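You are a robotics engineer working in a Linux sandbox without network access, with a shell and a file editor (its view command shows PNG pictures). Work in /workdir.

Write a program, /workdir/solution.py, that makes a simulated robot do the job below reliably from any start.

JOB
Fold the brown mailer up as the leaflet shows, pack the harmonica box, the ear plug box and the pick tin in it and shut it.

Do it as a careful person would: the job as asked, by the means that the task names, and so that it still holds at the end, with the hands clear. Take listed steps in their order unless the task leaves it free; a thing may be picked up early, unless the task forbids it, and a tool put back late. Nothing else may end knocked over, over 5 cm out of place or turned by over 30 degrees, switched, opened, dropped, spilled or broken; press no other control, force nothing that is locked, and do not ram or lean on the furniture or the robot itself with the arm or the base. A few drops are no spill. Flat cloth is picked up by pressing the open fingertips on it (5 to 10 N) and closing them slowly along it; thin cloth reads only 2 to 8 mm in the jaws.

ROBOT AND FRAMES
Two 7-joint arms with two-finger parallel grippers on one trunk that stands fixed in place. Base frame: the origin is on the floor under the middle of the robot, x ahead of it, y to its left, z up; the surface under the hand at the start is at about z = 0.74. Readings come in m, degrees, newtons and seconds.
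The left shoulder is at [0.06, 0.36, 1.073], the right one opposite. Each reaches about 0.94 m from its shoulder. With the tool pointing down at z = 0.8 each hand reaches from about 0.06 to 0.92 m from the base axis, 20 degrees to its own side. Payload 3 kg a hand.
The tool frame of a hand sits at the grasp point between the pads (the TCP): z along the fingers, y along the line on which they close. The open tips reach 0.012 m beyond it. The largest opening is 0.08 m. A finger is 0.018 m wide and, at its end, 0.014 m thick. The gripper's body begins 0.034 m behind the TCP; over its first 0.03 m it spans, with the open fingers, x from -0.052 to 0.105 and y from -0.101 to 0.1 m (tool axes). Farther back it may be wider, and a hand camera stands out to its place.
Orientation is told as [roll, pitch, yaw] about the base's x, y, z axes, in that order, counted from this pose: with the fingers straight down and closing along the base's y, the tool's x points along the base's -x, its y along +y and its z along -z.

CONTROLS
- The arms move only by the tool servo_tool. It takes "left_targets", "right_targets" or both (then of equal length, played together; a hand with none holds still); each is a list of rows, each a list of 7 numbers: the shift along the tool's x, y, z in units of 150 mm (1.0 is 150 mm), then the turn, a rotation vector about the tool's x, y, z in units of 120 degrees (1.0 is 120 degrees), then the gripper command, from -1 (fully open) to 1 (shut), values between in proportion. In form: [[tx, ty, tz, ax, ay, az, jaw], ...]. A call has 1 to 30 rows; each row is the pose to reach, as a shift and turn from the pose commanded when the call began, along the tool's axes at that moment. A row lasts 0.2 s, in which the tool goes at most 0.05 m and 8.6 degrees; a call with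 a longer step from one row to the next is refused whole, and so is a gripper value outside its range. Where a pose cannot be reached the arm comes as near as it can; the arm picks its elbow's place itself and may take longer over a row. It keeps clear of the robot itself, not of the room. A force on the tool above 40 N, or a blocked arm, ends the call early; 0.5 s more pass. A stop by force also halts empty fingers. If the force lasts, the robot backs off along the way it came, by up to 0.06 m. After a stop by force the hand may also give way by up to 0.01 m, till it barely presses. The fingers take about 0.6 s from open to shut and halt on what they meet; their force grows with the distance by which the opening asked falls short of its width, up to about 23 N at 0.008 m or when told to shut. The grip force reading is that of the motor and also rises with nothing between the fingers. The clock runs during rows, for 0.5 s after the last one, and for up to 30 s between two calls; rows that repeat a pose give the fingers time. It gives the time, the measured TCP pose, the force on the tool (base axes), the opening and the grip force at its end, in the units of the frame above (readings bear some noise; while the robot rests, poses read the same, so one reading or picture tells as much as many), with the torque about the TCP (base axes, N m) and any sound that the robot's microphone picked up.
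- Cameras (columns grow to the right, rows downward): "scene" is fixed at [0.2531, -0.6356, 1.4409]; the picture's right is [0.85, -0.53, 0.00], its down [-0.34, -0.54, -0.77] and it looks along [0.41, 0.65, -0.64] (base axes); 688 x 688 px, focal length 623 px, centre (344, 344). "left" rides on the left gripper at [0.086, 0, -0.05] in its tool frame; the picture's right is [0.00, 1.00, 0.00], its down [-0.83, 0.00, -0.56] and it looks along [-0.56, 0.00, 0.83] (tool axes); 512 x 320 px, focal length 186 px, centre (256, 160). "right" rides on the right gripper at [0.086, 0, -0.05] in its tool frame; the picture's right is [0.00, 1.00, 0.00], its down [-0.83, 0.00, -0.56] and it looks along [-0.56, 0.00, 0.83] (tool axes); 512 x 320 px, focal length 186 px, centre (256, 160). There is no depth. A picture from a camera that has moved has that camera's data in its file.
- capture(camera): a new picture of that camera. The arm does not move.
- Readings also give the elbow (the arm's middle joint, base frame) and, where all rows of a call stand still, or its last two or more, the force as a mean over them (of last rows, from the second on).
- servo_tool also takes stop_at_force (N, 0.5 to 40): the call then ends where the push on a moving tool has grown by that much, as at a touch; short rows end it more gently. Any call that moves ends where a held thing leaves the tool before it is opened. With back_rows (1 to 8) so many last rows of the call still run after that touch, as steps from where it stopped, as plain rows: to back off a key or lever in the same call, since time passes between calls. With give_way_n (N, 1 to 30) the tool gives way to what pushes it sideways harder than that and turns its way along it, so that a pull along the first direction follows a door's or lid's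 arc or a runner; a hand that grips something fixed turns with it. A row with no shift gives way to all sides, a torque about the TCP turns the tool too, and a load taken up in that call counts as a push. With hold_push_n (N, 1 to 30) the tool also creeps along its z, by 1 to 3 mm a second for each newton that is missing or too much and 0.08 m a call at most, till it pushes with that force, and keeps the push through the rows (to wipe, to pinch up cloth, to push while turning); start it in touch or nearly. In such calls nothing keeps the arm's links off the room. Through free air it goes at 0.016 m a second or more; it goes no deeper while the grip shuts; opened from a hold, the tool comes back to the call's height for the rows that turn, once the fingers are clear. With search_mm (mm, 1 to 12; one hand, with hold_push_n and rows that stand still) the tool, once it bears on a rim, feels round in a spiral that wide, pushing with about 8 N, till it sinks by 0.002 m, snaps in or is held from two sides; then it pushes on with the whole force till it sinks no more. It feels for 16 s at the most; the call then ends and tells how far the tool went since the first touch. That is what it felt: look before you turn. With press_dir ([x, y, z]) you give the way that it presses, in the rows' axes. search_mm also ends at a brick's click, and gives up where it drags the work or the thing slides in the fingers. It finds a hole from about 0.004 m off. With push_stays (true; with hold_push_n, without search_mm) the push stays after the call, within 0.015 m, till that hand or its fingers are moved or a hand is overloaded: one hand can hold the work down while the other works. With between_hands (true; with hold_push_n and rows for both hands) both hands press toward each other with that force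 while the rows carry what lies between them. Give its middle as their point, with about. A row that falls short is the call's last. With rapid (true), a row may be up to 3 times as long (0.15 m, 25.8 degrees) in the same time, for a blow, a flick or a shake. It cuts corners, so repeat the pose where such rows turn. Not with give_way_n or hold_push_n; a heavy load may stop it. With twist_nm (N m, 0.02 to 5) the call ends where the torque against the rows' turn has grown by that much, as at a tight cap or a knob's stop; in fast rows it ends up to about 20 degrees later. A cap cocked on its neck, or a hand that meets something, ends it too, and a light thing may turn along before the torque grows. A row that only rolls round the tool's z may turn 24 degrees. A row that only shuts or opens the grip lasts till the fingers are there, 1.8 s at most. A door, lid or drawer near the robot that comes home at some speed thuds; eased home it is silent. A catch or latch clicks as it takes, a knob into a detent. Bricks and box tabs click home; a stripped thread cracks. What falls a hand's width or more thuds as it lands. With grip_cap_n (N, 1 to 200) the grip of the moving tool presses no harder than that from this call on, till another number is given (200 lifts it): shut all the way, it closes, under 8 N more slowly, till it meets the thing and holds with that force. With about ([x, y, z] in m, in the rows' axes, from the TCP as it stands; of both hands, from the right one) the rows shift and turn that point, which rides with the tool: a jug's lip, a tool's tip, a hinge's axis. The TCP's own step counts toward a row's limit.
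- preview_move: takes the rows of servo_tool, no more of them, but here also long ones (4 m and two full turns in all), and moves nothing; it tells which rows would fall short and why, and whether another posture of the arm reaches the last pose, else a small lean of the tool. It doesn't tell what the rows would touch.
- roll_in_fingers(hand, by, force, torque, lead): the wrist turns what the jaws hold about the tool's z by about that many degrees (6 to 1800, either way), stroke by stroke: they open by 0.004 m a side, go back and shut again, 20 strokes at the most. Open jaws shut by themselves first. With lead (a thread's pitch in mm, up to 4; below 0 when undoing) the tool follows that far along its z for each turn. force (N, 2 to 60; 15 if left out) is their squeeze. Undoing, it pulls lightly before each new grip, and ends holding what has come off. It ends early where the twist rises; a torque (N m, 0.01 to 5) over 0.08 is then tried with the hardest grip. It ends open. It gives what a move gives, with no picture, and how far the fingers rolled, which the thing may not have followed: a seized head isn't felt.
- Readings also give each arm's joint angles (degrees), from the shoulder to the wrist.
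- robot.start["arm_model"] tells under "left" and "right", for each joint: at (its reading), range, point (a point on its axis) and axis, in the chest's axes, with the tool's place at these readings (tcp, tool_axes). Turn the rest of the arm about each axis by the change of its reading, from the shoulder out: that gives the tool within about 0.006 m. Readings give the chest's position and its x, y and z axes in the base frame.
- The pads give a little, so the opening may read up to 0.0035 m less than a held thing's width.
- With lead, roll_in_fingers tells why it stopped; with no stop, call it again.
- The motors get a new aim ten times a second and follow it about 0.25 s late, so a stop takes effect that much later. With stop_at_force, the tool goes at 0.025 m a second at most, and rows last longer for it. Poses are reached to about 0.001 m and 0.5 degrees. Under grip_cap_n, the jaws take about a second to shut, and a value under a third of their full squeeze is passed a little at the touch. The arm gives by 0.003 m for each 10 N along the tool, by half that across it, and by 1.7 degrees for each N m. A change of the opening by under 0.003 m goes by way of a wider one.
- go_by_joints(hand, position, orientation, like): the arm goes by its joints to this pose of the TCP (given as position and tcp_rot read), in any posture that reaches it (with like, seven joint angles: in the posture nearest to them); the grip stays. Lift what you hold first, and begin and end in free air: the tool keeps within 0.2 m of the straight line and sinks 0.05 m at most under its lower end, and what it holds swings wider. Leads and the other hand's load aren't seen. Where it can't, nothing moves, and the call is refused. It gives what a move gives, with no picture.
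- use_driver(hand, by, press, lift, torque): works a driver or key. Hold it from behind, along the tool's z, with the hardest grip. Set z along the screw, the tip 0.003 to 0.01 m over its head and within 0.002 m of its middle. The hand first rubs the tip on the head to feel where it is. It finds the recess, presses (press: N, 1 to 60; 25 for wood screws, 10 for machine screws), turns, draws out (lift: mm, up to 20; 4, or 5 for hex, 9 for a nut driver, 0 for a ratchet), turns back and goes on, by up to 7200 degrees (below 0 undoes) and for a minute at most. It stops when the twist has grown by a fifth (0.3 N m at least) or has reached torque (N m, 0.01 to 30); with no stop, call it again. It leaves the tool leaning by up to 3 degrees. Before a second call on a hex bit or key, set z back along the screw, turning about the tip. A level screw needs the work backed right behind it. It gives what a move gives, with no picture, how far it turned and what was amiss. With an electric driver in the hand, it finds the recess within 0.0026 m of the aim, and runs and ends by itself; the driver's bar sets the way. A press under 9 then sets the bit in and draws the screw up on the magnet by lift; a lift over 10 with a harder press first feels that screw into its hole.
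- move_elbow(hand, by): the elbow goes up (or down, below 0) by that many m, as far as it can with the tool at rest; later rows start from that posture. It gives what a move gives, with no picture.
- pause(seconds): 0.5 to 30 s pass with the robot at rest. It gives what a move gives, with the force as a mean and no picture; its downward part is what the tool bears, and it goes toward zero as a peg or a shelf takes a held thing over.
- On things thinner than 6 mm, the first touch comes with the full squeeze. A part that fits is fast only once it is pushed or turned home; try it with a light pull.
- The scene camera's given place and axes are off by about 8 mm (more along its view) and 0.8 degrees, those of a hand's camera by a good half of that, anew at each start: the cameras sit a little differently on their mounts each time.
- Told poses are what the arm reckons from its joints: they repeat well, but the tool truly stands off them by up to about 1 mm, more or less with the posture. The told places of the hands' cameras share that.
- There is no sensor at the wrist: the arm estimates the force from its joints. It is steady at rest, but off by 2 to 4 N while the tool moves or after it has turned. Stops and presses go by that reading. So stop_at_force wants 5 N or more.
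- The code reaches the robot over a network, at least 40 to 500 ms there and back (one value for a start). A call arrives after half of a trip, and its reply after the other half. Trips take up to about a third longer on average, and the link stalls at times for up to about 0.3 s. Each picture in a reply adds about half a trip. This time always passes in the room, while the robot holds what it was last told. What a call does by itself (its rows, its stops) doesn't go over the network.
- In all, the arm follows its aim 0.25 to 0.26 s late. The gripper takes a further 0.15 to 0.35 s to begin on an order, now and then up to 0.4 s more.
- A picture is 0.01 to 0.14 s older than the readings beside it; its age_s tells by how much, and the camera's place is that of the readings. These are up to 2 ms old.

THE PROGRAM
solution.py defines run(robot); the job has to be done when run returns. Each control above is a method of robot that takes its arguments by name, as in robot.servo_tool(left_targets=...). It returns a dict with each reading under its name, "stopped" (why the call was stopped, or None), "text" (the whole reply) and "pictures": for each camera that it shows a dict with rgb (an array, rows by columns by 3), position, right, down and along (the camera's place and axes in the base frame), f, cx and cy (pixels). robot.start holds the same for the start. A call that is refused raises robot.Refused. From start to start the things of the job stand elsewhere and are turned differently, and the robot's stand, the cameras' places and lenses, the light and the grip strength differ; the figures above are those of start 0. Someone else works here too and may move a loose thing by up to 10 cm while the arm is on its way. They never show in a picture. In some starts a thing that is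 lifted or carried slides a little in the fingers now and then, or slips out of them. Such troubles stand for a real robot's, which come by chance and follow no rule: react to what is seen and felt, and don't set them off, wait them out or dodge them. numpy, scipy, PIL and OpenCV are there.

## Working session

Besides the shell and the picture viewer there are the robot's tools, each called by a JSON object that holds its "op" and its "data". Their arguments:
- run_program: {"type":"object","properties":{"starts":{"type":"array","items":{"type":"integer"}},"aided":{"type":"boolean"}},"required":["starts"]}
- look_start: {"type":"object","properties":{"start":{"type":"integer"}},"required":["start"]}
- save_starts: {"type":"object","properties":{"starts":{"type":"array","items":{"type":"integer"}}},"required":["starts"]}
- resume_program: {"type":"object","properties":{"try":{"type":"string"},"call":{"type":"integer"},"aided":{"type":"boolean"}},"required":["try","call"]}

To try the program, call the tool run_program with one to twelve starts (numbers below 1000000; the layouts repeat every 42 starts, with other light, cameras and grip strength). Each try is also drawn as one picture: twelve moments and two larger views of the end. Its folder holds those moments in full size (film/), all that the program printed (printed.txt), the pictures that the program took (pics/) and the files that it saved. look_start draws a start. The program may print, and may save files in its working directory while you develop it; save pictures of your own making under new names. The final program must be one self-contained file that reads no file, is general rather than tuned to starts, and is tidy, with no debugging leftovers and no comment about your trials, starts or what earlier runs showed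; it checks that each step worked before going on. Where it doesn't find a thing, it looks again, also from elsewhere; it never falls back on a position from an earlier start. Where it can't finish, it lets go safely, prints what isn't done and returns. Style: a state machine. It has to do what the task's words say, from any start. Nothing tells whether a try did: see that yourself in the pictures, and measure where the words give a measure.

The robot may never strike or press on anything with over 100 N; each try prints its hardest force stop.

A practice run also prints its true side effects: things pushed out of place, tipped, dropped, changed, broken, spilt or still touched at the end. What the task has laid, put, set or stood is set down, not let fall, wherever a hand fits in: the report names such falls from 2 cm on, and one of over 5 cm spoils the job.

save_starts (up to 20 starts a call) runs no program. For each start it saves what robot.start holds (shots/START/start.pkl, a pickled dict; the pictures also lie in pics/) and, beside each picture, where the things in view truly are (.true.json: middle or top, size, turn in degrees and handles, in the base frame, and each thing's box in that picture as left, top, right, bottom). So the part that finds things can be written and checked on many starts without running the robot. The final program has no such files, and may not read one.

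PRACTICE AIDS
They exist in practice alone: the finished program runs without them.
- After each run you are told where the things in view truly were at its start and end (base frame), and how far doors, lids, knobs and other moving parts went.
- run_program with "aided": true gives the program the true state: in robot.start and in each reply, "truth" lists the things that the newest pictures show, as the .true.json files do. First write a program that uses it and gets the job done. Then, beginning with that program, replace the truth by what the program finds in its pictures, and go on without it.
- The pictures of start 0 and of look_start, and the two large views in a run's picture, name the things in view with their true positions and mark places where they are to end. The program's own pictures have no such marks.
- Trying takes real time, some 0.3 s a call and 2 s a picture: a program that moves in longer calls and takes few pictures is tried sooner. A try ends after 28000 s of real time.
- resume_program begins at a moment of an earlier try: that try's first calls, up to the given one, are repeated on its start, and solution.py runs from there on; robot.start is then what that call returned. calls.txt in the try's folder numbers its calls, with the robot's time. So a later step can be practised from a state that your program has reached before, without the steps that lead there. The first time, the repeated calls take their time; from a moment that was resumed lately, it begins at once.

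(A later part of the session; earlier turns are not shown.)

```bash
cd /workdir && cat src/i_pack* dev/dbg.py dev/build.sh dev/ed.py
```

```text
class Packing(Folding):
    """The steps that fill and shut the box."""

    def __init__(self, robot):
        super().__init__(robot)
        self.grasp = None           # where the thing in the right hand was taken

    def turn_box(self):
        """Turn the box's front to the right hand and its lid to the left one."""
        self.hold_front(WING_HOLDS[LEFT])
        x = max(480, self.eyes.table_corner[0] + 110)
        farthest = RIGHT_SHOULDER[1] + np.sqrt(RIGHT_REACH ** 2 - (x + 28 - RIGHT_SHOULDER[0]) ** 2)
        y = min(max([200] + [pose[1] + 170 for pose in self.eyes.things.values()]), farthest)
        if not self.slide(np.linspace(self.grip.frame.pose, (x, y, 85), 25), ['left']):
            return False
        self.release_front()
        self.rest_right_arm(ELBOW_UP)
        return True

    def obstacles(self, name):
        others = {other: pose for other, pose in self.eyes.things.items() if other != name}
        return np.vstack([leaflet_points(self.eyes.table_corner), thing_points(others),
                          BLANK.edges(self.eyes.state)[0]])

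    def pick_up(self, name):
        """Take the thing, looking at it on the way down.  Gives the grasp, or None."""
        pose, width = self.eyes.find(name), THINGS[name].size[1]
        grasp, square = choose_grasp(name, pose, self.obstacles(name))

        def above(height, **pace):
            return grasp._replace(place=grasp.place + (0, 0, height), **pace)

        self.go('right', above(130))
        for height, pace in ((70, 30), (20, 15)):
            view, = self.eyes.look(right=above(height, step=pace))
            seen = find_thing(view, self.eyes.state, name)
            if seen is None or np.linalg.norm(seen[:2] - pose[:2]) > 12:
                self.go('right', above(130), free=True)
                return None
        grasp = grasp._replace(place=np.r_[seen[:2], grasp.place[2]])
        self.go('right', above(14, step=6), above(0, step=4), Way(gap=0, rows=2))
        held = self.arms.width('right')
        if held < width - 6 or square and held > width + 3:
            self.go('right', Way(gap=grasp.gap, rows=2), above(130, step=25), free=True)
            return None
        self.grasp = grasp
        self.go('right', above(10, gap=0, step=5))
        return grasp, square

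    def set_down_in_the_open(self, name, grasp):
        """Move a thing that could not be taken squarely to where it can."""
        skew = wrap(self.eyes.things[name][2] - lean_and_yaw('right', grasp.axes)[2], 45, 180)
        spots = [Way(np.r_[self.eyes.table_corner[0] + x, self.eyes.state['y'] - y, grasp.place[2]],
                     rz(wrap(-skew, 45, 180)) @ DOWN, 80)
                 for x in (90, 150, 210) for y in (150, 190, 230)]
        obstacles = self.obstacles(name)
        place, axes = max(spots, key=lambda spot: np.linalg.norm((obstacles - spot.place)[:, :2],
                                                                 axis=1).min())[:2]
        self.go('right', Way(grasp.place + (0, 0, 32), step=15), Way(place + (0, 0, 32), axes, step=25),
                Way(place + (0, 0, 8), step=12), Way(place, step=3), Way(gap=80, rows=2),
                Way(place + (0, 0, 130)), free=True)
        self.eyes.things[name] = np.r_[place[:2], 0]

    def lay_in_box(self, name):
        """Carry the held thing over the box, see how it sits in the fingers, and set it down."""
        x, y, yaw, base = BERTHS[name]
        _, width, height = THINGS[name].size
        axes = rz(yaw) @ DOWN
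        self.go('right', Way(np.r_[self.arms.aim['right'].place[:2], TABLE + 125]),
                self.eyes.frame.way((x, y, 115), axes, step=30), free=True)
        if abs(self.arms.width('right') - width) > 6:
            return
        self.eyes.locate(spare=['left'])
        frame, (tcp, tool) = self.eyes.frame, self.arms.pose('right')
        seen = find_thing(self.eyes.views[1], self.eyes.state, name, tcp[2] - TABLE - 2 - height)
        if seen is not None:
            x, y = (x, y) - np.clip((seen[:2] - tcp[:2]) @ tool[:2, 0], -15, 15) * axes[:2, 0]
        lowest = max(base + height - 9, 42 if yaw else 32)      # the hand's body clears the walls
        self.go('right', frame.way((x, y, 95), axes, step=15), frame.way((x, y, lowest), axes, step=8))
        self.go('right', Way(gap=width + 7, rows=3), frame.way((x, y, 60), axes, step=10),
                frame.way((x, y, 110), axes))

    def lies_in_box(self, name):
        frame = self.eyes.frame
        view, = self.eyes.look(right=frame.way((15, -15, 150), rz(BERTHS[name][2]) @ DOWN, 80))
        pose = find_thing(view, self.eyes.state, name, BERTHS[name][3])
        return pose is not None and (abs((pose[:2] - frame.pose[:2]) @ frame.turn[:2, :2]) < (40, 70)).all()

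    def pack(self, name):
        taken = self.pick_up(name)
        if not taken:
            return False
        grasp, square = taken
        if not square:
            self.set_down_in_the_open(name, grasp)
            return False
        self.lay_in_box(name)
        return self.lies_in_box(name)

    def on_lid(self, lid, lean=65, radius=76, off=0, **pace):
        """The left fingertips on the outside of the lid."""
        x, z = LID_CREASE + radius * unit(90 + lid) + (1.5 + off) * unit(lid)
        return self.eyes.frame.touch((x, 15, z), (cosd(lid), 0, sind(lid)), ry(lean) @ DOWN, 60,
                                     **pace)

    def from_front(self, x, z, slope=0, y=-15, **pace):
        """The right fingertips, nearly level, on a face that looks to the front."""
        return self.eyes.frame.touch((x, y, z), (-cosd(slope), 0, sind(slope)),
                                     ry(-80) @ rz(180) @ DOWN, 60, **pace)

    def on_flap(self, lid, slope, radius, **pace):
        x, z = (LID_CREASE + 94.5 * unit(90 + lid) + radius * unit(270 - slope)
                + 1.5 * unit(180 - slope))
        return self.from_front(x, z, slope, **pace)

    def bring_lid_over(self):
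        """The left hand brings the lid over till its wings are in; the right one steadies the box."""
        frame, front, on_lid = self.eyes.frame, self.from_front, self.on_lid
        self.rest_right_arm(ELBOW_IN)
        self.arms.move({'left': [frame.way((200, 0, 220), ry(20) @ DOWN), on_lid(-97, 75, 160)],
                        'right': [frame.way((-150, 0, 170), ry(-20) @ rz(-130) @ DOWN),
                                  front(-100, 110)]}, free=True)
        self.eyes.locate(spare=HANDS)
        self.arms.move({'left': [on_lid(-97, 75, 86, step=15)], 'right': [front(-41, 92)]}, free=True)
        self.go('right', front(-41, 84, step=4), front(-41, 77.5, step=1.5),
                front(-37, 77.5, step=1.5))
        self.go('left', *[on_lid(a, np.interp(a, (-40, 30), (75, 65)),
                                 np.interp(a, (-70, -30), (86, 76)), step=12)
                          for a in span(-97, TUCKING_LID, 7.6)])
        self.arms.wait(3)
        self.go('right', front(-38, 85, step=3), front(-100, 86, step=20), front(-110, 150), free=True)
        return self.eyes.measure('lid', TUCKING_LID, 0) > TUCKING_LID - 12

    def tuck_flap(self):
        """Bend the flap down, and lower the lid till the flap is behind the front wall."""
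        self.go('right', self.on_flap(TUCKING_LID, 88, 50, step=20),
                *[self.on_flap(TUCKING_LID, a, np.interp(a, (9, 75), (34, 50)), step=8)
                  for a in span(75, 9, 12)])
        lids = span(TUCKING_LID, 61, 3)
        self.arms.move({'left': [self.on_lid(a) for a in lids],
                        'right': [self.on_flap(a, 9, np.interp(a, (42, 61), (34, 24))) for a in lids]})
        self.go('right', self.from_front(-70, 100, step=10), self.from_front(-130, 110), free=True)
        self.eyes.state.update(lid=58, front=83)
        return self.eyes.measure('flap', 103, 60) > 92

    def press_lid_shut(self):
        """Press the lid down, and meanwhile push back the front wall that the flap has spread."""
        front, on_lid = partial(self.from_front, y=-35), self.on_lid
        self.go('left', *[on_lid(a, np.interp(a, (61, 75), (65, 38)), step=6)
                          for a in span(np.clip(self.eyes.state['lid'] - 8, 61, 80), 86, 4)],
                on_lid(90, 38, off=-6, step=1.5))
        self.go('right', front(-75, 62, step=20), front(-62, 62, step=5), front(-48, 62, step=1.5))
        self.arms.wait(6)
        self.go('left', on_lid(90, 38, off=10, step=3), on_lid(90, 20, 0, 100), free=True)
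        self.go('right', front(-62, 62, step=3), front(-130, 110, step=25), free=True)
        self.eyes.state.update(lid=88, flap=91, back=90)
        return self.eyes.measure('front', 88, 70, HANDS) > 82 and self.eyes.measure('lid', 88, 50) > 82


# ---------------------------------------------------------------- the state machine

def states_of(job):
    """The states in their order: what each does, and how often it may be entered."""
    states = {'survey': (job.survey, 5),
              'make room at the front edge': (job.make_room, 4),
              'pry up the front wall': (job.pry_front, 6),
              'fold the front wall': (job.fold_front, 4),
              'turn the blank to the robot': (job.turn_to_robot, 3),
              'slide the blank into place': (job.slide_to_work_place, 4),
              'crease the back wall': (job.crease_back, 3),
              'raise the back wall': (job.raise_back, 3),
              'set the back wall': (job.set_back, 3)}
    for side in (RIGHT, LEFT):
        states[f'fold the {hand_on(side)} front ear'] = (partial(job.fold_front_ear, side), 3)
        states[f'fold the {hand_on(side)} back ear'] = (partial(job.fold_back_ear, side), 3)
    states['straighten the back wall'] = (job.straighten_back, 3)
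    for side in (LEFT, RIGHT):
        states[f'roll in the {hand_on(side)} wall'] = (partial(job.roll_side_wall, side), 2)
    for side in (RIGHT, LEFT):
        states[f'fold the {hand_on(side)} wing'] = (partial(job.fold_wing, side), 3)
    states['open the lid'] = (job.open_lid, 2)
    states['turn the box'] = (job.turn_box, 3)
    for name in BERTHS:
        states[f'pack the {name}'] = (partial(job.pack, name), 7)
    states['bring the lid over'] = (job.bring_lid_over, 1)
    states['tuck the flap in'] = (job.tuck_flap, 1)
    states['press the lid shut'] = (job.press_lid_shut, 3)
    return states


def run(robot):
    """A state that worked leads to the next, one that did not to itself or to the one it names."""
    job = Packing(robot)
    states = states_of(job)
    order = list(states) + ['done']
    state, visits = order[0], Counter()
    try:
        while state != 'done':
            step, limit = states[state]
            visits[state] += 1
            if visits[state] > limit:
                raise Trouble(f'it did not work in {limit} tries')
            outcome = step()
            state = outcome if isinstance(outcome, str) else order[order.index(state) + bool(outcome)]
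        print('The mailer is folded, packed and shut.')
    except Trouble as trouble:
        print(f'Stopped at "{state}": {trouble}.')
        print('Not done:', ', '.join(order[order.index(state):-1]))
        with suppress(Trouble):
            job.let_go()


# ======== development wrapper: logs only, the program itself never sees the truth
import pickle as _pk, builtins as _b, time as _time, sys as _sys, base64 as _b64
SHORT={'front':'FW','back':'BW','lid':'LID','flap':'TF'}; _LONG={'front':'front wall','back':'back wall','lid':'lid','flap':'tuck flap'}
for _h in HANDS:
    for _k,_s,_l in (('front ear','FE','front ear'),('back ear','BE','back ear'),('wing','W','lid wing'),('outer','O','outer wall'),('top','T','wall top'),('inner','I','inner wall')):
        SHORT[_h+' '+_k]=_h[0].upper()+_s; _LONG[_h+' '+_k]=_h+' '+_l
RESUME=None; ENTER=lambda i,blob,first:None; SHOT=lambda t:None; UNTIL=99
_lf=_sys.stdout if globals().get('SIM') else open('log.txt','w')
def log(*a): _b.print(*a,file=_lf,flush=True)
def print(*a): log(*a); globals().get('SIM') or _b.print(*a)
class _D: n=0; T={}; seen={}; k=0; i=0; pose=''; cpu=0; ST={}; rec=None if globals().get('SIM') else open('rec.pkl','wb')
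def _f(v,d=0): return ' '.join(f'{x:.{d}f}' for x in v)
def _true():
    m=_D.T.get('brown mailer')
    if not m: return None
    s={k:_D.T['brown mailer '+l]['now'] for k,l in _LONG.items() if 'brown mailer '+l in _D.T}
    return dict(s,x=m['centre'][0]*1000,y=m['centre'][1]*1000,yaw=wrap(m['yaw']+90,60),tilt=m['tilt'])
_call=Arms.call
def _dcall(self,control,**k):
    r=_call(self,control,**k); _D.n+=1; _D.T.update({t['name']:t for t in r.get('truth') or []})
    if _D.rec: _pk.dump((control,k,{a:b for a,b in r.items() if a!='pictures'}),_D.rec); _D.rec.flush()
    if control=='capture': return r
    _D.k+=1; R=self.reading; o=f"  {_D.i}.{_D.k} #{_D.n} t={R['t']:.0f}"
    for h in HANDS:
        F=R[h+'_wrist_force']; o+=f" {h[0].upper() if h+'_targets' in k else h[0]}{self.width(h):.0f}"+(f"[{_f(F)}]" if np.linalg.norm(F)>7 else '')
    t=_true()
    if t:
        ch={n:t[n] for n in SHORT if n in t and abs(t[n]-_D.seen.get(n,0))>2.5}; _D.seen.update(ch); o+=' '+' '.join(f'{SHORT[n]}={v:.0f}' for n,v in ch.items())
        p=_f([t[k] for k in POSE]); o+=' | '+p if p!=_D.pose else ''; _D.pose=p
    ex=[l[:150] for l in r['text'].split('\n') if l.startswith(('stopped','heard')) or 'out of reach' in l]
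    con=[c for c in r.get('contacts','').replace(' box','').replace(' plug','').replace(' tin','').split() if not re.fullmatch(r'([A-Z]+|base)~([A-Z]+|base):\d+',c)]
    log(o,*['NOTE '+e.replace('out of reach, approached as far as the arm can','OOR').split('; the comm')[0].split('(the read')[0] for e in ex],*con); SHOT(f'{_D.i}.{_D.k}')
    return r
Arms.call=_dcall
RESCUE=True
_vis=None if globals().get('SIM') else open('vis.pkl','wb')
def _case(kind,**k):
    if _vis:
        k['views']=[(v.n,v.hand,v.hands) for v in k['views']]; _pk.dump(dict(k,kind=kind,i=_D.i,n=_D.n,true=_true(),T=dict(_D.T)),_vis); _vis.flush()
_view=Arms.view
def _dview(self,hand): v=_view(self,hand); v.n=_D.n; return v
Arms.view=_dview
_loc=Eyes.locate
def _dloc(self,expected=None,spare=()):
    t0=_time.process_time(); p0=self.frame.pose; s0=dict(self.state)
    try: f=_loc(self,expected,spare)
    except Trouble:
        if not (RESCUE and _true()): _case('loc',before=s0,expected=expected,views=self.views,after=None); raise
        f=None
    t=_true(); _case('loc',before=s0,expected=expected,views=self.views,after=f and dict(self.state)); e=t and [self.state[k]-t[k] for k in POSE[:3]]
    log(f"  loc #{_D.n} "+(f"q={f.quality:.2f}/{sum(map(len,f.support.values()))}" if f else 'LOST')+f" v{len(self.views)} {_time.process_time()-t0:.1f}s moved {_f(self.frame.pose-p0)}",*([f"err {_f(e,1)}"] if t else []))
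    if RESCUE and t and (not f or (np.abs(e)>(5,5,2.5)).any()): log('  RESCUE pose'); self.state.update({k:t[k] for k in POSE[:3]}); f=Fit(0,1,dict(self.state),{},{})
    return f
Eyes.locate=_dloc
_meas=Eyes.measure
def _dmeas(self,panel,expected,least,*a,**k):
    v=_meas(self,panel,expected,least,*a,**k); t=_true() or {}; s=edge_support(self.views,self.state)[panel]
    log(f"  meas {SHORT[panel]}={v:.0f} ({s.sum():.0f}/{len(s)}) true {t.get(panel,np.nan):.0f}"); _case('meas',panel=panel,expected=expected,least=least,views=self.views,after=dict(self.state))
    if RESCUE and abs(t.get(panel,v)-v)>12: log('  RESCUE angle'); v=self.state[panel]=t[panel]
    return v
Eyes.measure=_dmeas
_ft=find_thing
def find_thing(view,state,name,*a):
    p=_ft(view,state,name,*a); t=_D.T.get(name)
    if name in _D.name:
        log('  thing',name,'None' if p is None else _f(p),*(['true',_f(np.array(t['centre'])*1000),_f([t['yaw'],t.get('tilt',0)])] if t else [])); _case('thing',name=name,args=a,views=[view],after=dict(state),pose=p)
    return p
def _dump(job):
    e=job.eyes; g=job.grip
    return _pk.dumps(dict(i=_D.i,n=_D.n,aim={h:tuple(w) for h,w in job.arms.aim.items()},eyes={k:v for k,v in e.__dict__.items() if k not in('arms','views')},grip=g and (g.hold,g.frame.pose,g.angle),presser=job.presser))
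_so=states_of
def states_of(job):
    S=_so(job); first=0; seen=set()
    if RESUME:
        d=_pk.loads(RESUME); first=d['i']; job.arms.aim={h:Way(*w) for h,w in d['aim'].items()}; job.eyes.__dict__.update(d['eyes']); job.presser=d['presser']
        g=d['grip']; job.grip=g and FrontGrip(g[0],Frame(*g[1]),g[2])
    def wrapped(i,name,step):
        def f():
            if i<first and not seen: return True
            if i not in seen: _D.k=0
            _D.i,_D.name=i,name; ENTER(i,_dump(job),i not in seen); _D.ST.setdefault(i,_dump(job)); seen.add(i)
            if _D.rec: _pk.dump(_D.ST,open('state.pkl','wb'))
            if i>UNTIL: return 'done'
            log('--',i,name,f'#{_D.n}'); r=step()
            if i==0: t=_true(); log('  survey',_f(job.eyes.frame.pose,1),t and 'true '+_f([t[k] for k in POSE[:3]],1),'corner',job.eyes.table_corner,{k[0]:_f(v) for k,v in job.eyes.things.items()})
            if isinstance(r,str) or not r: log('  AGAIN',name,r)
            return r
        return f
    return {name:(wrapped(i,name,step),n) for i,(name,(step,n)) in enumerate(S.items())}
_run=run
def run(robot):
    if _D.rec: _pk.dump(('start',{},{a:b for a,b in robot.start.items() if a!='pictures'}),_D.rec)
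    _run(robot); t=_true()
    if t: log('END',' '.join(f'{SHORT[n]}={t[n]:.0f}' for n in SHORT if n in t))
cd /workdir; cat src/*.py > solution.py; [ "$1" = dbg ] && cat dev/dbg.py >> solution.py; [ -n "$2" ] && echo "$2" >> solution.py; python3 -m py_compile solution.py && wc -l solution.py; rm -rf __pycache__
def edit(f,*pairs):
    p='/workdir/src/'+[x for x in __import__('os').listdir('/workdir/src') if x.startswith(f)][0] if '/' not in f else f; s=open(p).read()
    for a,b in zip(pairs[::2],pairs[1::2]):
        if isinstance(a,tuple):
            assert s.count(a[0])==1,('start',a[0],s.count(a[0])); i=s.index(a[0]); j=s.index(a[1],i+1) if a[1] else len(s); s=s[:i]+b+s[j:]
        else:
            assert s.count(a)==1,(a,s.count(a)); s=s.replace(a,b)
    open(p,'w').write(s)
```

```bash
cd /workdir && cat dev/vsim.py dev/sumlog.py dev/lock.py dev/many.sh dev/py; ls runs | tail -12
```

```text
"""Stand-in robot with pictures. usage: vsim.py START [FROM:TO] [key=value ...]"""
import sys,os,glob,time; sys.path.insert(0,'/workdir/dev')
os.environ['OPENBLAS_NUM_THREADS']='1'
from sim import *
cv2.setNumThreads(1)
def source(): return ''.join(open(f).read() for f in sorted(glob.glob('/workdir/src/*.py')))+open('/workdir/dev/dbg.py').read()
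CAM=np.array([[0,1,0],[-.8267,0,-.5626],[-.5626,0,.8267]]).T
class VSim(Sim):
    def __init__(s,g,start,**k):
        s.g=g; s.rng=np.random.default_rng(start); s.hook=lambda:None; super().__init__(start,**k)
        s.mount={h:(s.rng.normal(size=3)*[.003,.003,.004],rmat(np.radians(s.rng.normal(size=3)*.3))) for h in s.cmd}
    def servo_tool(s,**k):
        for h in s.cmd:
            x=np.array(k.get(h+'_targets',[[0]*7])); x=np.vstack([np.zeros(7),x]); R=Rot.from_rotvec(x[:,3:6]*120,degrees=True)
            if len(x)>31 or np.linalg.norm(np.diff(x[:,:3],axis=0),axis=1).max()*150>50 or np.degrees((R[:-1].inv()*R[1:]).magnitude()).max()>8.6 or abs(x[:,6]).max()>1: raise Refused('bad rows')
        s.hook(); r=super().servo_tool(**k)
        for n in 'LR':
            if s.d.eq_active[s.m.eq(n+'lock').id]:
                for j,a in ((n+'O',90),(n+'T',83),(n+'I',97)): s.m.jnt_range[s.m.joint(j).id]=np.radians([a-1,a+1])
                if n=='R':
                    for j in ('FW','BW'): s.m.jnt_range[s.m.joint(j).id,0]=np.radians(84)
        return r
    def pause(s,seconds):
        r=super().pause(seconds); i=s.names.index('BW')
        if seconds>6 and s.d.qpos[s.qa[i]]>np.radians(143):
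            s.rest[i]=92; s.mx[i]=160
            for n in('LBE','RBE'): j=s.names.index(n); s.rest[j]=-40; s.mx[j]=70
        return r
    def cardpolys(s):
        out=[]; g=s.g
        for n,pan in g['PANELS'].items():
            k='base' if n=='floor' else g['SHORT'][n]; B=s.d.body(k); W=lambda P,z:np.c_[np.array(P)-PAN[k][1],np.full(len(P),z)]/1000@B.xmat.reshape(3,3).T+B.xpos
            a,b=W(pan.outline,1.5),W(pan.outline,-1.5); out+=[(a[::-1],(195,160,120)),(b,(175,130,90))]
            out+=[(np.array([a[i-1],a[i],b[i],b[i-1]]),(160,125,90)) for i in range(len(a))]
            if k=='base': out+=[(W(P,1.6),(80,60,40)) for P in g['SLOTS']]
        return out
    def capture(s,camera):
        r=s.reply(); B=s.d.body(camera); R=B.xmat.reshape(3,3); e=B.xpos+R@[.086,0,-.05]; C=R@CAM; dp,dR=s.mount[camera]; et,Ct=e+C@dp,C@dR
        k=2; im=np.full((320*k,512*k,3),(120,96,82),'u1'); zb=np.zeros(im.shape[:2],'f4'); f=186.3*k; c=np.array([256*k-.5,160*k-.5]); sun=np.array([-.3,-.4,.87])
        for n in PAN: s.col[n]=None
        own=[camera[0]+'.'+n for n in('cam','stalk')]; keep={n:s.col[n] for n in own}; s.col.update(dict.fromkeys(own))
        PP=s.polys(())+s.cardpolys(); s.col.update(keep); s.col.update(dict.fromkeys(PAN,(190,145,95)))
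        for P,col in PP:
            n=np.cross(P-P[0],np.roll(P,-1,0)-P[0]).sum(0); n/=np.linalg.norm(n)+1e-15; Q=(P-et)@Ct; nc=n@Ct; d=nc@Q[0]
            if d>-1e-5 or Q[:,2].max()<.02: continue
            if Q[:,2].min()<.02:
                o=[]
                for a,b in zip(Q,np.roll(Q,-1,0)):
                    if a[2]>=.02: o.append(a)
                    if (a[2]>=.02)!=(b[2]>=.02): o.append(a+(b-a)*(.02-a[2])/(b[2]-a[2]))
                Q=np.array(o)
            q=Q[:,:2]/Q[:,2:]*f+c; lo=np.maximum(np.floor(q.min(0)),0).astype(int); hi=np.minimum(np.ceil(q.max(0))+1,im.shape[1::-1]).astype(int)
            if (hi<=lo).any(): continue
            mk=np.zeros((hi-lo)[::-1],'u1'); cv2.fillPoly(mk,[np.round((q-lo)*16).astype('i4')],1,8,4)
            w=((nc[0]*(np.arange(lo[0],hi[0])-c[0])/f/d).astype('f4')+((nc[1]*(np.arange(lo[1],hi[1])-c[1])/f+nc[2])/d).astype('f4')[:,None]).clip(1/Q[:,2].max(),1/Q[:,2].min())
            Z=zb[lo[1]:hi[1],lo[0]:hi[0]]; ok=(mk>0)&(w>Z); Z[ok]=w[ok]; im[lo[1]:hi[1],lo[0]:hi[0]][ok]=np.array(col)*(.62+.38*(n@sun))
        im=cv2.GaussianBlur(cv2.resize(im.astype('f4'),(512,320),interpolation=cv2.INTER_AREA),(0,0),.6)+s.rng.normal(size=(320,512,3))*1.2
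        r['pictures']={camera:dict(rgb=im.clip(0,255).astype('u1'),position=e.copy(),right=C[:,0],down=C[:,1],along=C[:,2],f=186.3,cx=256.,cy=160.)}; return r
class Stop(BaseException): pass
def main(start,span_=':',tags='',views='',kw='',patch='',tag='',cols=6):
    start=int(start); a,b=span_.split(':'); d=f'/workdir/tmp/s{start}{tag}'; os.makedirs(d,exist_ok=True); os.chdir(d)
    open('sol.py','w').write(source()); g={'__name__':'sol','SIM':True}; exec(compile(source(),d+'/sol.py','exec'),g)
    S=VSim(g,start,**eval('dict(%s)'%kw)); vk=eval('dict(%s)'%views); exec(patch,{**globals(),'S':S,'g':g})
    if a: S.restore(f'{a}.st'); g['RESUME']=open(f'{a}.js','rb').read()
    def enter(i,blob,first):
        S.stage=i
        if first and not (a and i==int(a)): S.dump(f'{i}.st'); open(f'{i}.js','wb').write(blob)
        if b and i>int(b): raise Stop
    g['ENTER']=enter; g['SHOT']=lambda t:S.shot(t,**vk) if t in tags.split(',') else None
    try: g['run'](S)
    except Stop: pass
    finally:
        pickle.dump(S.path,open('path.pkl','wb'))
        if S.frames: S.save(int(cols))
if __name__=='__main__':
    main(*[x for x in sys.argv[1:] if '=' not in x],**dict(x.split('=',1) for x in sys.argv[1:] if '=' in x))
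import sys,re
for n in sys.argv[1:]:
    out={}; notes=[]
    for l in open(n+'/log.txt' if '/' in n else f'/workdir/tmp/{n}.log'):
        m=re.match(r'  (\d+\.\d+) ',l)
        if m:
            for k,f in re.findall(r'(\S+):(-?\d+)',l):
                f=int(f)
                if k.startswith('NEAR'):
                    if f<-14: continue
                elif re.search(r'[lr]\.(tip|root)',k) and not re.search('leaflet|shirts|wall',k): continue
                elif f<3 and not re.search('leaflet|shirts|ear|pick|harm',k): continue
                if f>out.get(k,(-99,))[0]: out[k]=(f,m[1])
            if 'NOTE stopped' in l: notes.append('STOP@'+m[1])
        elif re.search('AGAIN|Stopped|Error|RESCUE',l): notes.append(l.strip()[:90])
        elif l.startswith('END'): notes.append(' '.join(l.split()[1:5]))
        elif 'err' in l:
            e=[abs(float(x)) for x in l.split('err')[1].split()]
            if max(e)>2.5: notes.append(l.strip())
    print(n,*[f'{k}:{f}@{w}' for k,(f,w) in out.items()],'|',*notes)
import sys; sys.path.insert(0,'/workdir/dev')
from tools import *
def show(run,a,b,side):
    R=recs(run); T={}
    for n,(c,k,r) in enumerate(R):
        new={t['name']:t for t in r.get('truth') or []}; T.update(new)
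        if a<=n<=b and c!='capture':
            g=lambda s:T['brown mailer '+side+' '+s]['now']
            O,Tt,I=g('outer wall'),g('wall top'),g('inner wall')
            u=lambda a:np.array([np.cos(np.radians(a)),np.sin(np.radians(a))])
            tab=np.array([88.2,1.5])+73.1*u(O)+6.8*u(O+Tt)+73.9*u(O+Tt+I)
            m=T['brown mailer']; p=np.array(r[side+'_position'])*1000-np.array(m['centre'])*1000
            print(n,f"O{O} T{Tt} I{I} tab {tab.round(1)} FE{g('front ear')} BE{g('back ear')} w{r[side+'_grip_width']*1000:.1f} g{r[side+'_grasp_force']:.0f} F{np.round(r[side+'_wrist_force'])} y{p[1]:.1f} ztip{r[side+'_position'][2]*1000-752:.1f}",'CLICK' if 'click' in r['text'] else '', '' if 'brown mailer '+side+' inner wall' in new else 'stale')
if __name__=='__main__':
    show(sys.argv[1],int(sys.argv[2]),int(sys.argv[3]),sys.argv[4])
# many.sh "starts" FROM:TO [more args]
cd /workdir; S="$1"; R="$2"; shift; shift
echo $S | tr ' ' '\n' | xargs -P2 -I{} sh -c 'n=$1; shift; python3 dev/vsim.py $n "$@" > tmp/$n.log 2>&1' _ {} "$R" "$@"
#!/bin/sh
cd /workdir; PYTHONPATH=$PYTHONPATH:/workdir/dev OPENBLAS_NUM_THREADS=1 exec python3 -B "$@"
051_start29
052_start29
053_start29
054_start10
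054_start29
055_start10
056_start45
056_start47
056_start48
056_start51
056_start68
056_start73
```

```bash
cd /workdir && cat runs/056_*51*/log.txt | cut -c1-170 | sed -n 1,330p
```

```text
-- 0 survey #0
  0.1 #1 t=2 l80 R80  | 570 158 27 0
  0.2 #2 t=5 l80 r80 
  0.3 #3 t=6 L80 R80 
  0.4 #6 t=10 L80 R80 
  0.5 #9 t=16 L80 r80 
  survey 571.2 159.4 27.0 true 570.0 158.0 27.0 corner [444. 420.] {'e': '528 -105 51', 'p': '761 -33 17', 'h': '652 -133 2'}
-- 1 make room at the front edge #10
-- 2 pry up the front wall #10
  2.1 #11 t=19 l80 R0 
  2.2 #12 t=22 L50 r0 
  2.3 #13 t=25 L50[-5 6 22] r0 
  2.4 #14 t=26 l50[-4 5 21] R0 
  loc #16 q=0.56/410 v2 0.2s moved -0 0 -0 err 0.8 1.7 -0.2
  2.5 #17 t=29 l50[-5 5 20] R0 
  2.6 #18 t=32 l50[-1 6 17] R0[-10 -10 2]  | 572 159 27 0
  2.7 #19 t=36 l50[-1 6 18] R0[-8 -9 -1] FW=34 | 573 159 27 0
  2.8 #20 t=38 l50[-1 6 19] R0 FW=11
  loc #22 q=0.51/359 v2 0.2s moved 2 1 1 err -0.5 2.0 0.5
  meas FW=11 (32/49) true 11
-- 3 fold the front wall #22
  3.1 #23 t=44 l50[2 7 18] R0[-8 -10 0] FW=43 | 574 160 28 0
  3.2 #24 t=49 l50[2 5 18] R0 FW=118
  3.3 #25 t=54 l50[2 4 18] r0 
  3.4 #26 t=58 l50[3 4 18] R0 FW=67
  loc #28 q=0.53/488 v2 0.2s moved 2 1 1 err 0.0 2.3 0.5
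  meas FW=67 (72/127) true 67
-- 4 turn the blank to the robot #28
-- 5 slide the blank into place #28
  loc #30 q=0.52/488 v2 0.2s moved -0 -0 -0 err -0.0 3.2 0.5
  meas FW=67 (73/127) true 67
  5.1 #31 t=63 l50[1 4 19] R50  | 574 159 28 0
  5.2 #32 t=65 l50[1 4 19] R3 
  5.3 #33 t=67 L50 r3  | 575 160 29 0
  5.4 #34 t=69 L50 r3 
  5.5 #35 t=75 l50 R3  | 544 251 0 0
  loc #37 q=0.40/829 v2 1.1s moved 1 -2 0 err 1.5 0.8 0.3
-- 6 crease the back wall #37
  6.1 #38 t=80 L0 r3  | 543 252 0 0
  6.2 #39 t=82 L0[-2 3 12] r3 
  6.3 #40 t=88 l0[-0 3 12] R3 FW=40 BW=60 | 571 250 1 62
  6.4 #41 t=94 l0[0 2 11] r3  | 572 250 1 63
  6.5 #42 t=97 l0[0 4 13] R3 FW=49 BW=37 | 554 252 0 37
  6.6 #43 t=98 L0 r3 BW=34 | 556 251 0 35
  6.7 #44 t=100 L0 r3 
  6.8 #45 t=104 l0 R3 FW=66 BW=27 | 544 253 0 0
  loc #47 q=0.41/911 v2 1.2s moved -2 2 0 err -0.9 0.4 0.4
  meas BW=28 (19/84) true 27
-- 7 raise the back wall #47
  7.1 #48 t=114 L0 r3  | 543 252 0 0
  7.2 #49 t=118 L0 r3 FW=74 BW=38 | 544 251 -1 7
  7.3 #50 t=121 l0 R50 FW=67 | 539 248 -2 5
  7.4 #51 t=124 l0 R56  | 537 246 -2 5
  7.5 #52 t=127 l0 R56[-3 -5 19]  | 534 245 -1 2
  loc #54 q=0.36/502 v2 0.8s moved -14 -8 0 err -4.9 -0.1 1.4
  7.6 #55 t=134 L0 r56[-4 -4 19] LID=10 | 534 245 -1 0
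  7.7 #56 t=138 l0 r56[-4 -5 19] 
  7.8 #57 t=143 L0 r56[-4 -6 20] BW=74
  loc #59 q=0.52/692 v2 0.3s moved 5 2 -1 err 0.4 1.5 0.1
  meas BW=74 (31/55) true 74
-- 8 set the back wall #59
  8.1 #60 t=151 L0 r56[-3 -5 19] LID=1 | 534 246 -1 0
  8.2 #61 t=154 L0 r56[-3 -5 19] 
  8.3 #62 t=160 L0[6 6 22] r56[-2 -4 18] BW=145 LBE=-15 RBE=-15 | 531 246 -1 0
  8.4 #63 t=167 l0[0 5 15] r56[-3 -4 18] FW=64 BW=152 LBE=-41 RBE=-41
  8.5 #64 t=172 L0 r56[-4 -5 18] BW=90 LBE=-18 RBE=-18
  loc #66 q=0.50/346 v2 0.2s moved -2 -2 0 err 1.5 -1.3 0.6
  meas BW=92 (13/19) true 90
-- 9 fold the right front ear #66
  9.1 #67 t=175 L0 r56[-3 -4 18]  | 532 246 -1 0
  loc #69 q=0.47/522 v2 0.3s moved 0 0 -0 err 0.8 -1.2 0.5
  meas FW=63 (76/120) true 63
  9.2 #70 t=179 L50 r56[-2 -4 19] 
  9.3 #71 t=182 L3 r56[-1 -4 18] FW=87
  9.4 #72 t=184 l3 R56  | 533 246 0 0
  9.5 #73 t=186 L3[-3 1 15] r56 
  loc #75 q=0.53/630 v2 0.3s moved 1 2 0 err 1.2 1.0 -0.1
  9.6 #76 t=189 l3[-2 1 13] R0 
  9.7 #77 t=193 l3[-3 4 12] R0 BW=72 RFE=152 | 536 248 1 0
  9.8 #78 t=199 l3[-3 4 12] r0  | 535 248 1 0
  9.9 #79 t=202 l3[-4 5 14] R0 RFE=89 | 535 248 0 0
  loc #81 q=0.40/578 v2 0.9s moved 3 2 1 err 1.7 0.8 0.6
  meas RFE=93 (30/54) true 89
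-- 10 fold the right back ear #81
  10.1 #82 t=211 l3[-3 6 14] R80 
  10.2 #83 t=215 l3[-2 5 13] R80  | 535 247 0 0
  10.3 #84 t=219 l3 R0 BW=86 RBE=100 | 537 251 1 0 NOTE stopped in row 16 (right hand): the held thing left the tool
  10.4 #85 t=222 L3[-1 9 13] R0 BW=79 RBE=145 | 536 248 0 0
  10.5 #86 t=227 l3[-1 8 12] r0 
  10.6 #87 t=231 l3[0 8 12] R0  | 536 247 0 0
  loc #89 q=0.46/717 v2 0.3s moved -1 -8 -1 err 0.1 -6.1 -0.2
  RESCUE pose
  meas RBE=81 (31/93) true 145
  RESCUE angle
-- 11 fold the left front ear #89
  11.1 #90 t=238 l3[-0 5 11] R0 RBE=85 | 535 247 0 0
  loc #92 q=0.48/767 v2 0.3s moved 1 0 -0 err 1.7 1.3 -0.1
  meas FW=86 (47/92) true 86
  11.2 #93 t=242 l3[-2 6 11] R50  | 535 246 0 0
  11.3 #94 t=245 l3[2 4 11] R3  | 536 247 0 0
  11.4 #95 t=249 L50 r3  | 536 246 0 0
  11.5 #96 t=250 l50 R3[-4 -4 11] 
  loc #98 q=0.41/621 v2 0.9s moved 1 -4 0 err 1.7 -2.3 0.2
  11.6 #99 t=253 L0 r3[-4 -5 11] 
  11.7 #100 t=257 L0 r3[-2 -5 9] BW=71 LFE=152 | 539 245 -1 0
  11.8 #101 t=264 l0 r3[-2 -5 9] 
  11.9 #102 t=267 L0 r3[-2 -6 9] LFE=90 | 539 245 0 0
  loc #104 q=0.33/529 v2 0.9s moved 2 -0 -0 err 1.1 -1.5 -0.2
  meas LFE=89 (36/52) true 90
-- 12 fold the left back ear #104
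  12.1 #105 t=276 L80 r3[-2 -5 9] 
  12.2 #106 t=279 L80 r3[-1 -5 11] 
  12.3 #107 t=284 L0 r3[-1 -6 9] BW=79 LBE=149 | 541 244 -1 0
  12.4 #108 t=290 l0 r3[0 -6 8] 
  12.5 #109 t=293 L0 r3[0 -5 7]  | 540 244 -1 0
  loc #111 q=0.41/679 v2 1.1s moved 1 -1 -0 err 1.2 -1.4 0.6
  meas LBE=87 (35/72) true 149
  RESCUE angle
-- 13 straighten the back wall #111
  13.1 #112 t=299 L0 r3[0 -5 8]  | 540 245 -1 0
  13.2 #113 t=302 L0 r3[-1 -6 8] BW=91
  13.3 #114 t=305 L0 r3[-2 -8 10]  | 540 245 0 0
  13.4 #115 t=308 L0 r3[-1 -5 8] 
  loc #117 q=0.42/633 v2 1.0s moved -0 4 0 err 1.1 1.6 -0.4
  meas BW=91 (19/41) true 90
-- 14 roll in the left wall #117
  14.1 #118 t=312 l0 R3[-1 -6 9]  | 539 245 0 0
  14.2 #119 t=313 l0 R3[-1 -6 9] 
  14.3 #120 t=314 L0 r3[-1 -5 8] 
  14.4 #121 t=316 L0 r3[-3 -7 9] 
  14.5 #122 t=318 l0 R3 FW=82 BW=87 RO=11 | 537 242 0 16
  14.6 #123 t=320 L0 r3 LT=-3 LI=-3 | 537 238 0 15
  14.7 #124 t=322 l0 R3[-3 -6 9] FW=87 LO=16 LT=10 LI=10 RO=0 | 538 246 -1 0
  14.8 #125 t=327 L34 r3[-3 -6 9] LBE=89 LO=84 LI=6 | 537 246 0 0
  14.9 #126 t=328 l34 R3[-3 -5 9] FW=90 LT=8
  loc #128 q=0.36/643 v2 1.0s moved -3 0 0 err 1.4 1.0 -0.0
  meas LO=89 (31/70) true 85
  14.10 #129 t=336 L34 r3[-3 -5 8] LO=90 LT=100 LI=21
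  14.11 #130 t=340 L21 r3[-4 -6 8] LI=63
  14.12 #131 t=346 L9 r3[-3 -6 8] LT=68 LI=112 | 538 249 0 2
  14.13 #132 t=347 L14 r3[-2 -3 7] LT=72 LI=101 | 538 247 0 1
  14.14 #133 t=349 L14 r3  | 538 247 0 0
  14.15 #134 t=351 L9[-3 3 11] r3[-2 -3 7] LT=75 LI=105 | 538 246 0 0
  14.16 #135 t=352 L9[-5 3 22] r3 
  14.17 #136 t=353 L9[-8 3 27] r3 LT=81 LI=99 NOTE heard: click
  14.18 #137 t=356 L30 r3 LT=90 LI=90
-- 15 roll in the right wall #137
  15.1 #138 t=358 l30 R3[-0 -4 6] FW=87 | 537 246 0 0
  15.2 #139 t=361 L30 r3 
  loc #141 q=0.47/493 v2 0.2s moved 1 -2 0 err 2.1 -0.8 0.1
  meas FW=87 (19/40) true 87
  15.3 #142 t=365 L50 r3 
  15.4 #143 t=368 L3 r3  | 538 246 0 0
  15.5 #144 t=371 l3 R50  | 539 247 0 0
  15.6 #145 t=372 L3[-6 1 17] r50 
  15.7 #146 t=376 l3[-5 2 16] R50 
  15.8 #147 t=378 l3[-4 2 15] R0 
  15.9 #148 t=380 L3 r0  | 539 250 0 16
  15.10 #149 t=382 l3 R0 RO=-2 | 539 252 0 15
  15.11 #150 t=385 L3[-3 3 17] r0 RO=14 RT=11 RI=10 | 540 247 0 0
  15.12 #151 t=389 l3[-2 3 14] R34 RO=83 RI=6 | 540 248 1 0
  15.13 #152 t=390 L3[-4 3 16] r34 FW=90 | 540 248 0 0
  loc #154 q=0.43/504 v2 0.3s moved 4 -0 -0 err 3.2 -3.2 -0.1
  meas RO=84 (40/74) true 84
  15.14 #155 t=397 l3[-2 2 16] R35[-1 2 7] RBE=90 RO=90 RT=100 RI=20
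  15.15 #156 t=402 l3 R21 RI=65 | 540 247 0 0 NOTE stopped in row 16 (right hand): the held thing left the tool
  15.16 #157 t=403 L3[-2 2 16] R21 
  15.17 #158 t=409 l3[-2 1 18] R9[-3 6 -7] RT=70 RI=110 | 540 246 0 1
  15.18 #159 t=410 l3[-2 -1 18] R13 RI=102 | 540 246 0 0
  15.19 #160 t=412 l3[-2 -1 18] R14 RT=73 RI=100
  15.20 #161 t=414 l3[-3 -2 16] R9[-0 1 12] RI=108
  15.21 #162 t=415 l3[-2 -2 17] R9[-3 -1 20] 
  15.22 #163 t=416 l3[-3 -1 16] R9[-5 -3 26]  | 541 246 0 0
  15.23 #164 t=417 l3[-2 -1 15] R9[-6 -4 29] RT=81 RI=99 NOTE heard: click
  15.24 #165 t=421 l3[-2 -2 17] R30 RT=86 RI=93
-- 16 fold the right wing #165
  16.1 #166 t=422 L3[-1 -1 14] r30  | 540 247 0 3
  16.2 #167 t=423 L3[-2 -1 16] r30 
  loc #169 q=0.40/510 v2 0.9s moved 1 -2 0 err 4.1 -3.8 0.3
  16.3 #170 t=430 l3[-0 2 15] R0  | 541 248 1 2
  16.4 #171 t=433 l3[-2 4 14] R80 LID=-1 RW=127 | 541 248 0 1
  16.5 #172 t=437 l3[-3 4 15] R17 FW=87 LID=3 RW=156 | 541 248 0 0
  16.6 #173 t=446 l3[-3 4 15] r17 
  16.7 #174 t=449 l3[-2 3 16] R80 RW=92
  loc #176 q=0.49/311 v2 0.2s moved -2 4 0 err 1.4 -0.9 0.7
  meas RW=84 (15/72) true 92
-- 17 fold the left wing #176
  17.1 #177 t=452 L3[-2 2 15] r80 
  17.2 #178 t=454 l3[-1 3 12] R80 
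  loc #180 q=0.55/450 v2 0.2s moved -0 4 -0 err 1.0 3.4 0.5
  meas FW=87 (54/97) true 87
  17.3 #181 t=458 l3[-2 2 15] R50 
  17.4 #182 t=462 l3[-1 2 15] R3  | 541 249 0 0
  17.5 #183 t=465 L50 r3  | 542 249 0 0
  17.6 #184 t=466 l50 R3[-5 -4 9] 
  loc #186 q=0.52/521 v2 0.3s moved 1 -1 0 err 1.5 1.4 0.6
  17.7 #187 t=471 L0[-0 11 4] r4[-2 -7 9] LW=3 | 546 243 -4 0
  17.8 #188 t=474 L80 r3[-3 -5 7] LID=-2 LW=122 | 545 247 -1 0
  17.9 #189 t=478 L17 r3[-1 -6 8] LID=2 LW=160 | 544 247 -1 0
  17.10 #190 t=486 l17 r3[-2 -5 9]  | 544 248 -1 0
  17.11 #191 t=490 L80 r3[-1 -5 7] LW=95 | 544 248 0 0
  loc #193 q=0.49/387 v2 0.2s moved 2 -1 -1 err 1.6 1.7 0.1
  meas LW=93 (39/64) true 95
-- 18 open the lid #193
  18.1 #194 t=498 L70 r3[-0 -4 7] 
  18.2 #195 t=499 L70 r3[-3 -4 7] 
  18.3 #196 t=501 L3 r3[-4 -4 8] LID=-2 TF=3
  18.4 #197 t=505 L3 r3[-4 -4 8] BW=82 LID=-111 TF=120 | 543 249 0 0
  18.5 #198 t=512 l3 r3[-3 -6 6]  | 542 249 0 0
  18.6 #199 t=514 L3 r3[-3 -5 8] LID=-73 TF=80 | 543 249 0 0
  18.7 #200 t=518 L50 r3[-2 -5 7] 
  loc #202 q=0.51/693 v2 0.3s moved -1 -1 0 err 1.4 0.1 0.2
  meas LID=-68 (6/39) true -73
-- 19 turn the box #202
  19.1 #203 t=525 l50 R3  | 557 200 85 0
  loc #205 q=0.49/602 v2 0.3s moved 4 -1 1 err 1.3 -1.2 0.5
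  19.2 #206 t=529 l50 R50 
  19.3 #207 t=532 l50 R50 LID=-68 TF=70
  19.4 #208 t=536 l50 r50 
-- 20 pack the ear plug box #208
  20.1 #209 t=537 l50 R80 
  thing ear plug box 528 -107 50 true 527 -108 749 51 0
  20.2 #211 t=540 l50 R72 
  20.3 #212 t=541 l50 R72 
  thing ear plug box 531 -107 51 true 527 -108 749 51 0
  20.4 #214 t=542 l50 R72 
  thing ear plug box 531 -108 51 true 527 -108 749 51 0
  20.5 #216 t=546 l50 R46 
  20.6 #217 t=548 l50 R46 
  20.7 #218 t=551 l50 R46 
  loc #220 q=0.55/881 v2 0.3s moved 0 3 -0 err 1.6 1.4 0.3
  thing ear plug box 539 203 86 true 537 201 857 85 0
  20.8 #221 t=555 l50 R46 
  20.9 #222 t=558 l50 R55 
  20.10 #223 t=559 l50 R80 
  thing ear plug box 539 207 84 true 538 205 752 85 0
-- 21 pack the pick tin #224
  21.1 #225 t=562 l50 R80 
  thing pick tin 757 -36 20 true 755 -39 748 -159 0
  21.2 #227 t=565 l50 R61 
  21.3 #228 t=566 l50 R61 
  thing pick tin 762 -40 20 true 755 -39 748 -159 0
  21.4 #230 t=568 l50 R61 
  thing pick tin 764 -39 20 true 755 -39 748 -159 0
  21.5 #232 t=572 l50 R36 
  21.6 #233 t=573 l50 R36 
  21.7 #234 t=576 l50 R36 
  loc #236 q=0.57/877 v2 0.4s moved 0 -0 -0 err 1.8 1.2 0.3
  thing pick tin 588 202 84 true 586 194 857 -96 0
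  21.8 #237 t=580 l50 R36 
  21.9 #238 t=583 l50 R44 
  21.10 #239 t=584 l50 R80 
  thing pick tin 587 198 85 true 586 195 751 -95 0
-- 22 pack the harmonica box #240
  22.1 #241 t=587 l50 R80 
  thing harmonica box 652 -134 2 true 650 -136 751 -178 0
  22.2 #243 t=590 l50 R56 
  22.3 #244 t=591 l50 R56 
  thing harmonica box 655 -139 3 true 650 -136 751 -178 0
  22.4 #246 t=593 l50 R56 
  thing harmonica box 654 -139 2 true 650 -136 751 -178 0
  22.5 #248 t=597 l50 R32 
  22.6 #249 t=598 l50 R32 
  22.7 #250 t=602 l50 R32 
  loc #252 q=0.55/768 v2 0.3s moved 1 -4 0 err 2.5 -3.0 0.3
  thing harmonica box 557 192 175 true 555 196 853 175 0
  22.8 #253 t=605 l50 R32 
  22.9 #254 t=608 l50 R38  | 557 199 85 0
  22.10 #255 t=610 l50 R80 
  thing harmonica box 560 188 176 true 557 191 772 175 0
-- 23 bring the lid over #256
  23.1 #257 t=613 l50 R80 
  23.2 #258 t=617 l50 r80 
  23.3 #259 t=624 L60 R60 
  23.4 #260 t=625 L60 R60 
  loc #262 q=0.45/798 v2 0.3s moved -1 -2 -0 err 1.2 -4.2 0.3
  23.5 #263 t=628 L60 R60 
  23.6 #264 t=631 l60 R60[-3 -1 9]  | 557 200 85 0
  23.7 #265 t=636 L60 r60[-1 2 8] FW=90 BW=91 LID=44 | 557 200 85 2
  23.8 #266 t=639 l60 r60[-1 3 8]  | 557 200 85 1
  23.9 #267 t=642 l60 R60  | 556 195 85 0
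  loc #269 q=0.47/332 v2 0.8s moved -3 -3 -0 err -1.1 -3.2 -0.2
  meas LID=47 (1/18) true 42
-- 24 tuck the flap in #269
  24.1 #270 t=648 l60 R60 LID=41 TF=125 | 557 195 85 0
  24.2 #271 t=650 L60[3 4 5] R60 LID=59 TF=110 | 555 192 85 0
  24.3 #272 t=652 l60 R60 FW=82 TF=103 | 554 190 85 0
  loc #274 q=0.43/447 v2 0.3s moved -2 -5 0 err -1.3 -3.7 -0.0
  meas TF=100 (38/162) true 103
-- 25 press the lid shut #274
  25.1 #275 t=657 L60[-0 -0 10] r60 LID=92 TF=88 | 553 184 85 0
  25.2 #276 t=661 l60[1 2 11] R60 FW=90 | 553 186 86 0
  25.3 #277 t=668 l60[0 2 11] r60 
  25.4 #278 t=671 L60 r60  | 552 190 85 0
  25.5 #279 t=673 l60 R60 
  loc #281 q=0.43/671 v2 0.5s moved -1 1 1 err -0.0 -2.7 0.5
  meas FW=90 (65/175) true 90
  loc #283 q=0.43/672 v2 0.3s moved 0 -0 -0 err -0.0 -2.8 0.5
  meas LID=93 (16/76) true 92
The mailer is folded, packed and shut.
END FW=90 BW=91 LID=92 TF=88 LFE=89 LBE=89 LW=93 LO=90 LT=87 LI=92 RFE=89 RBE=89 RW=92 RO=90 RT=85 RI=94
```

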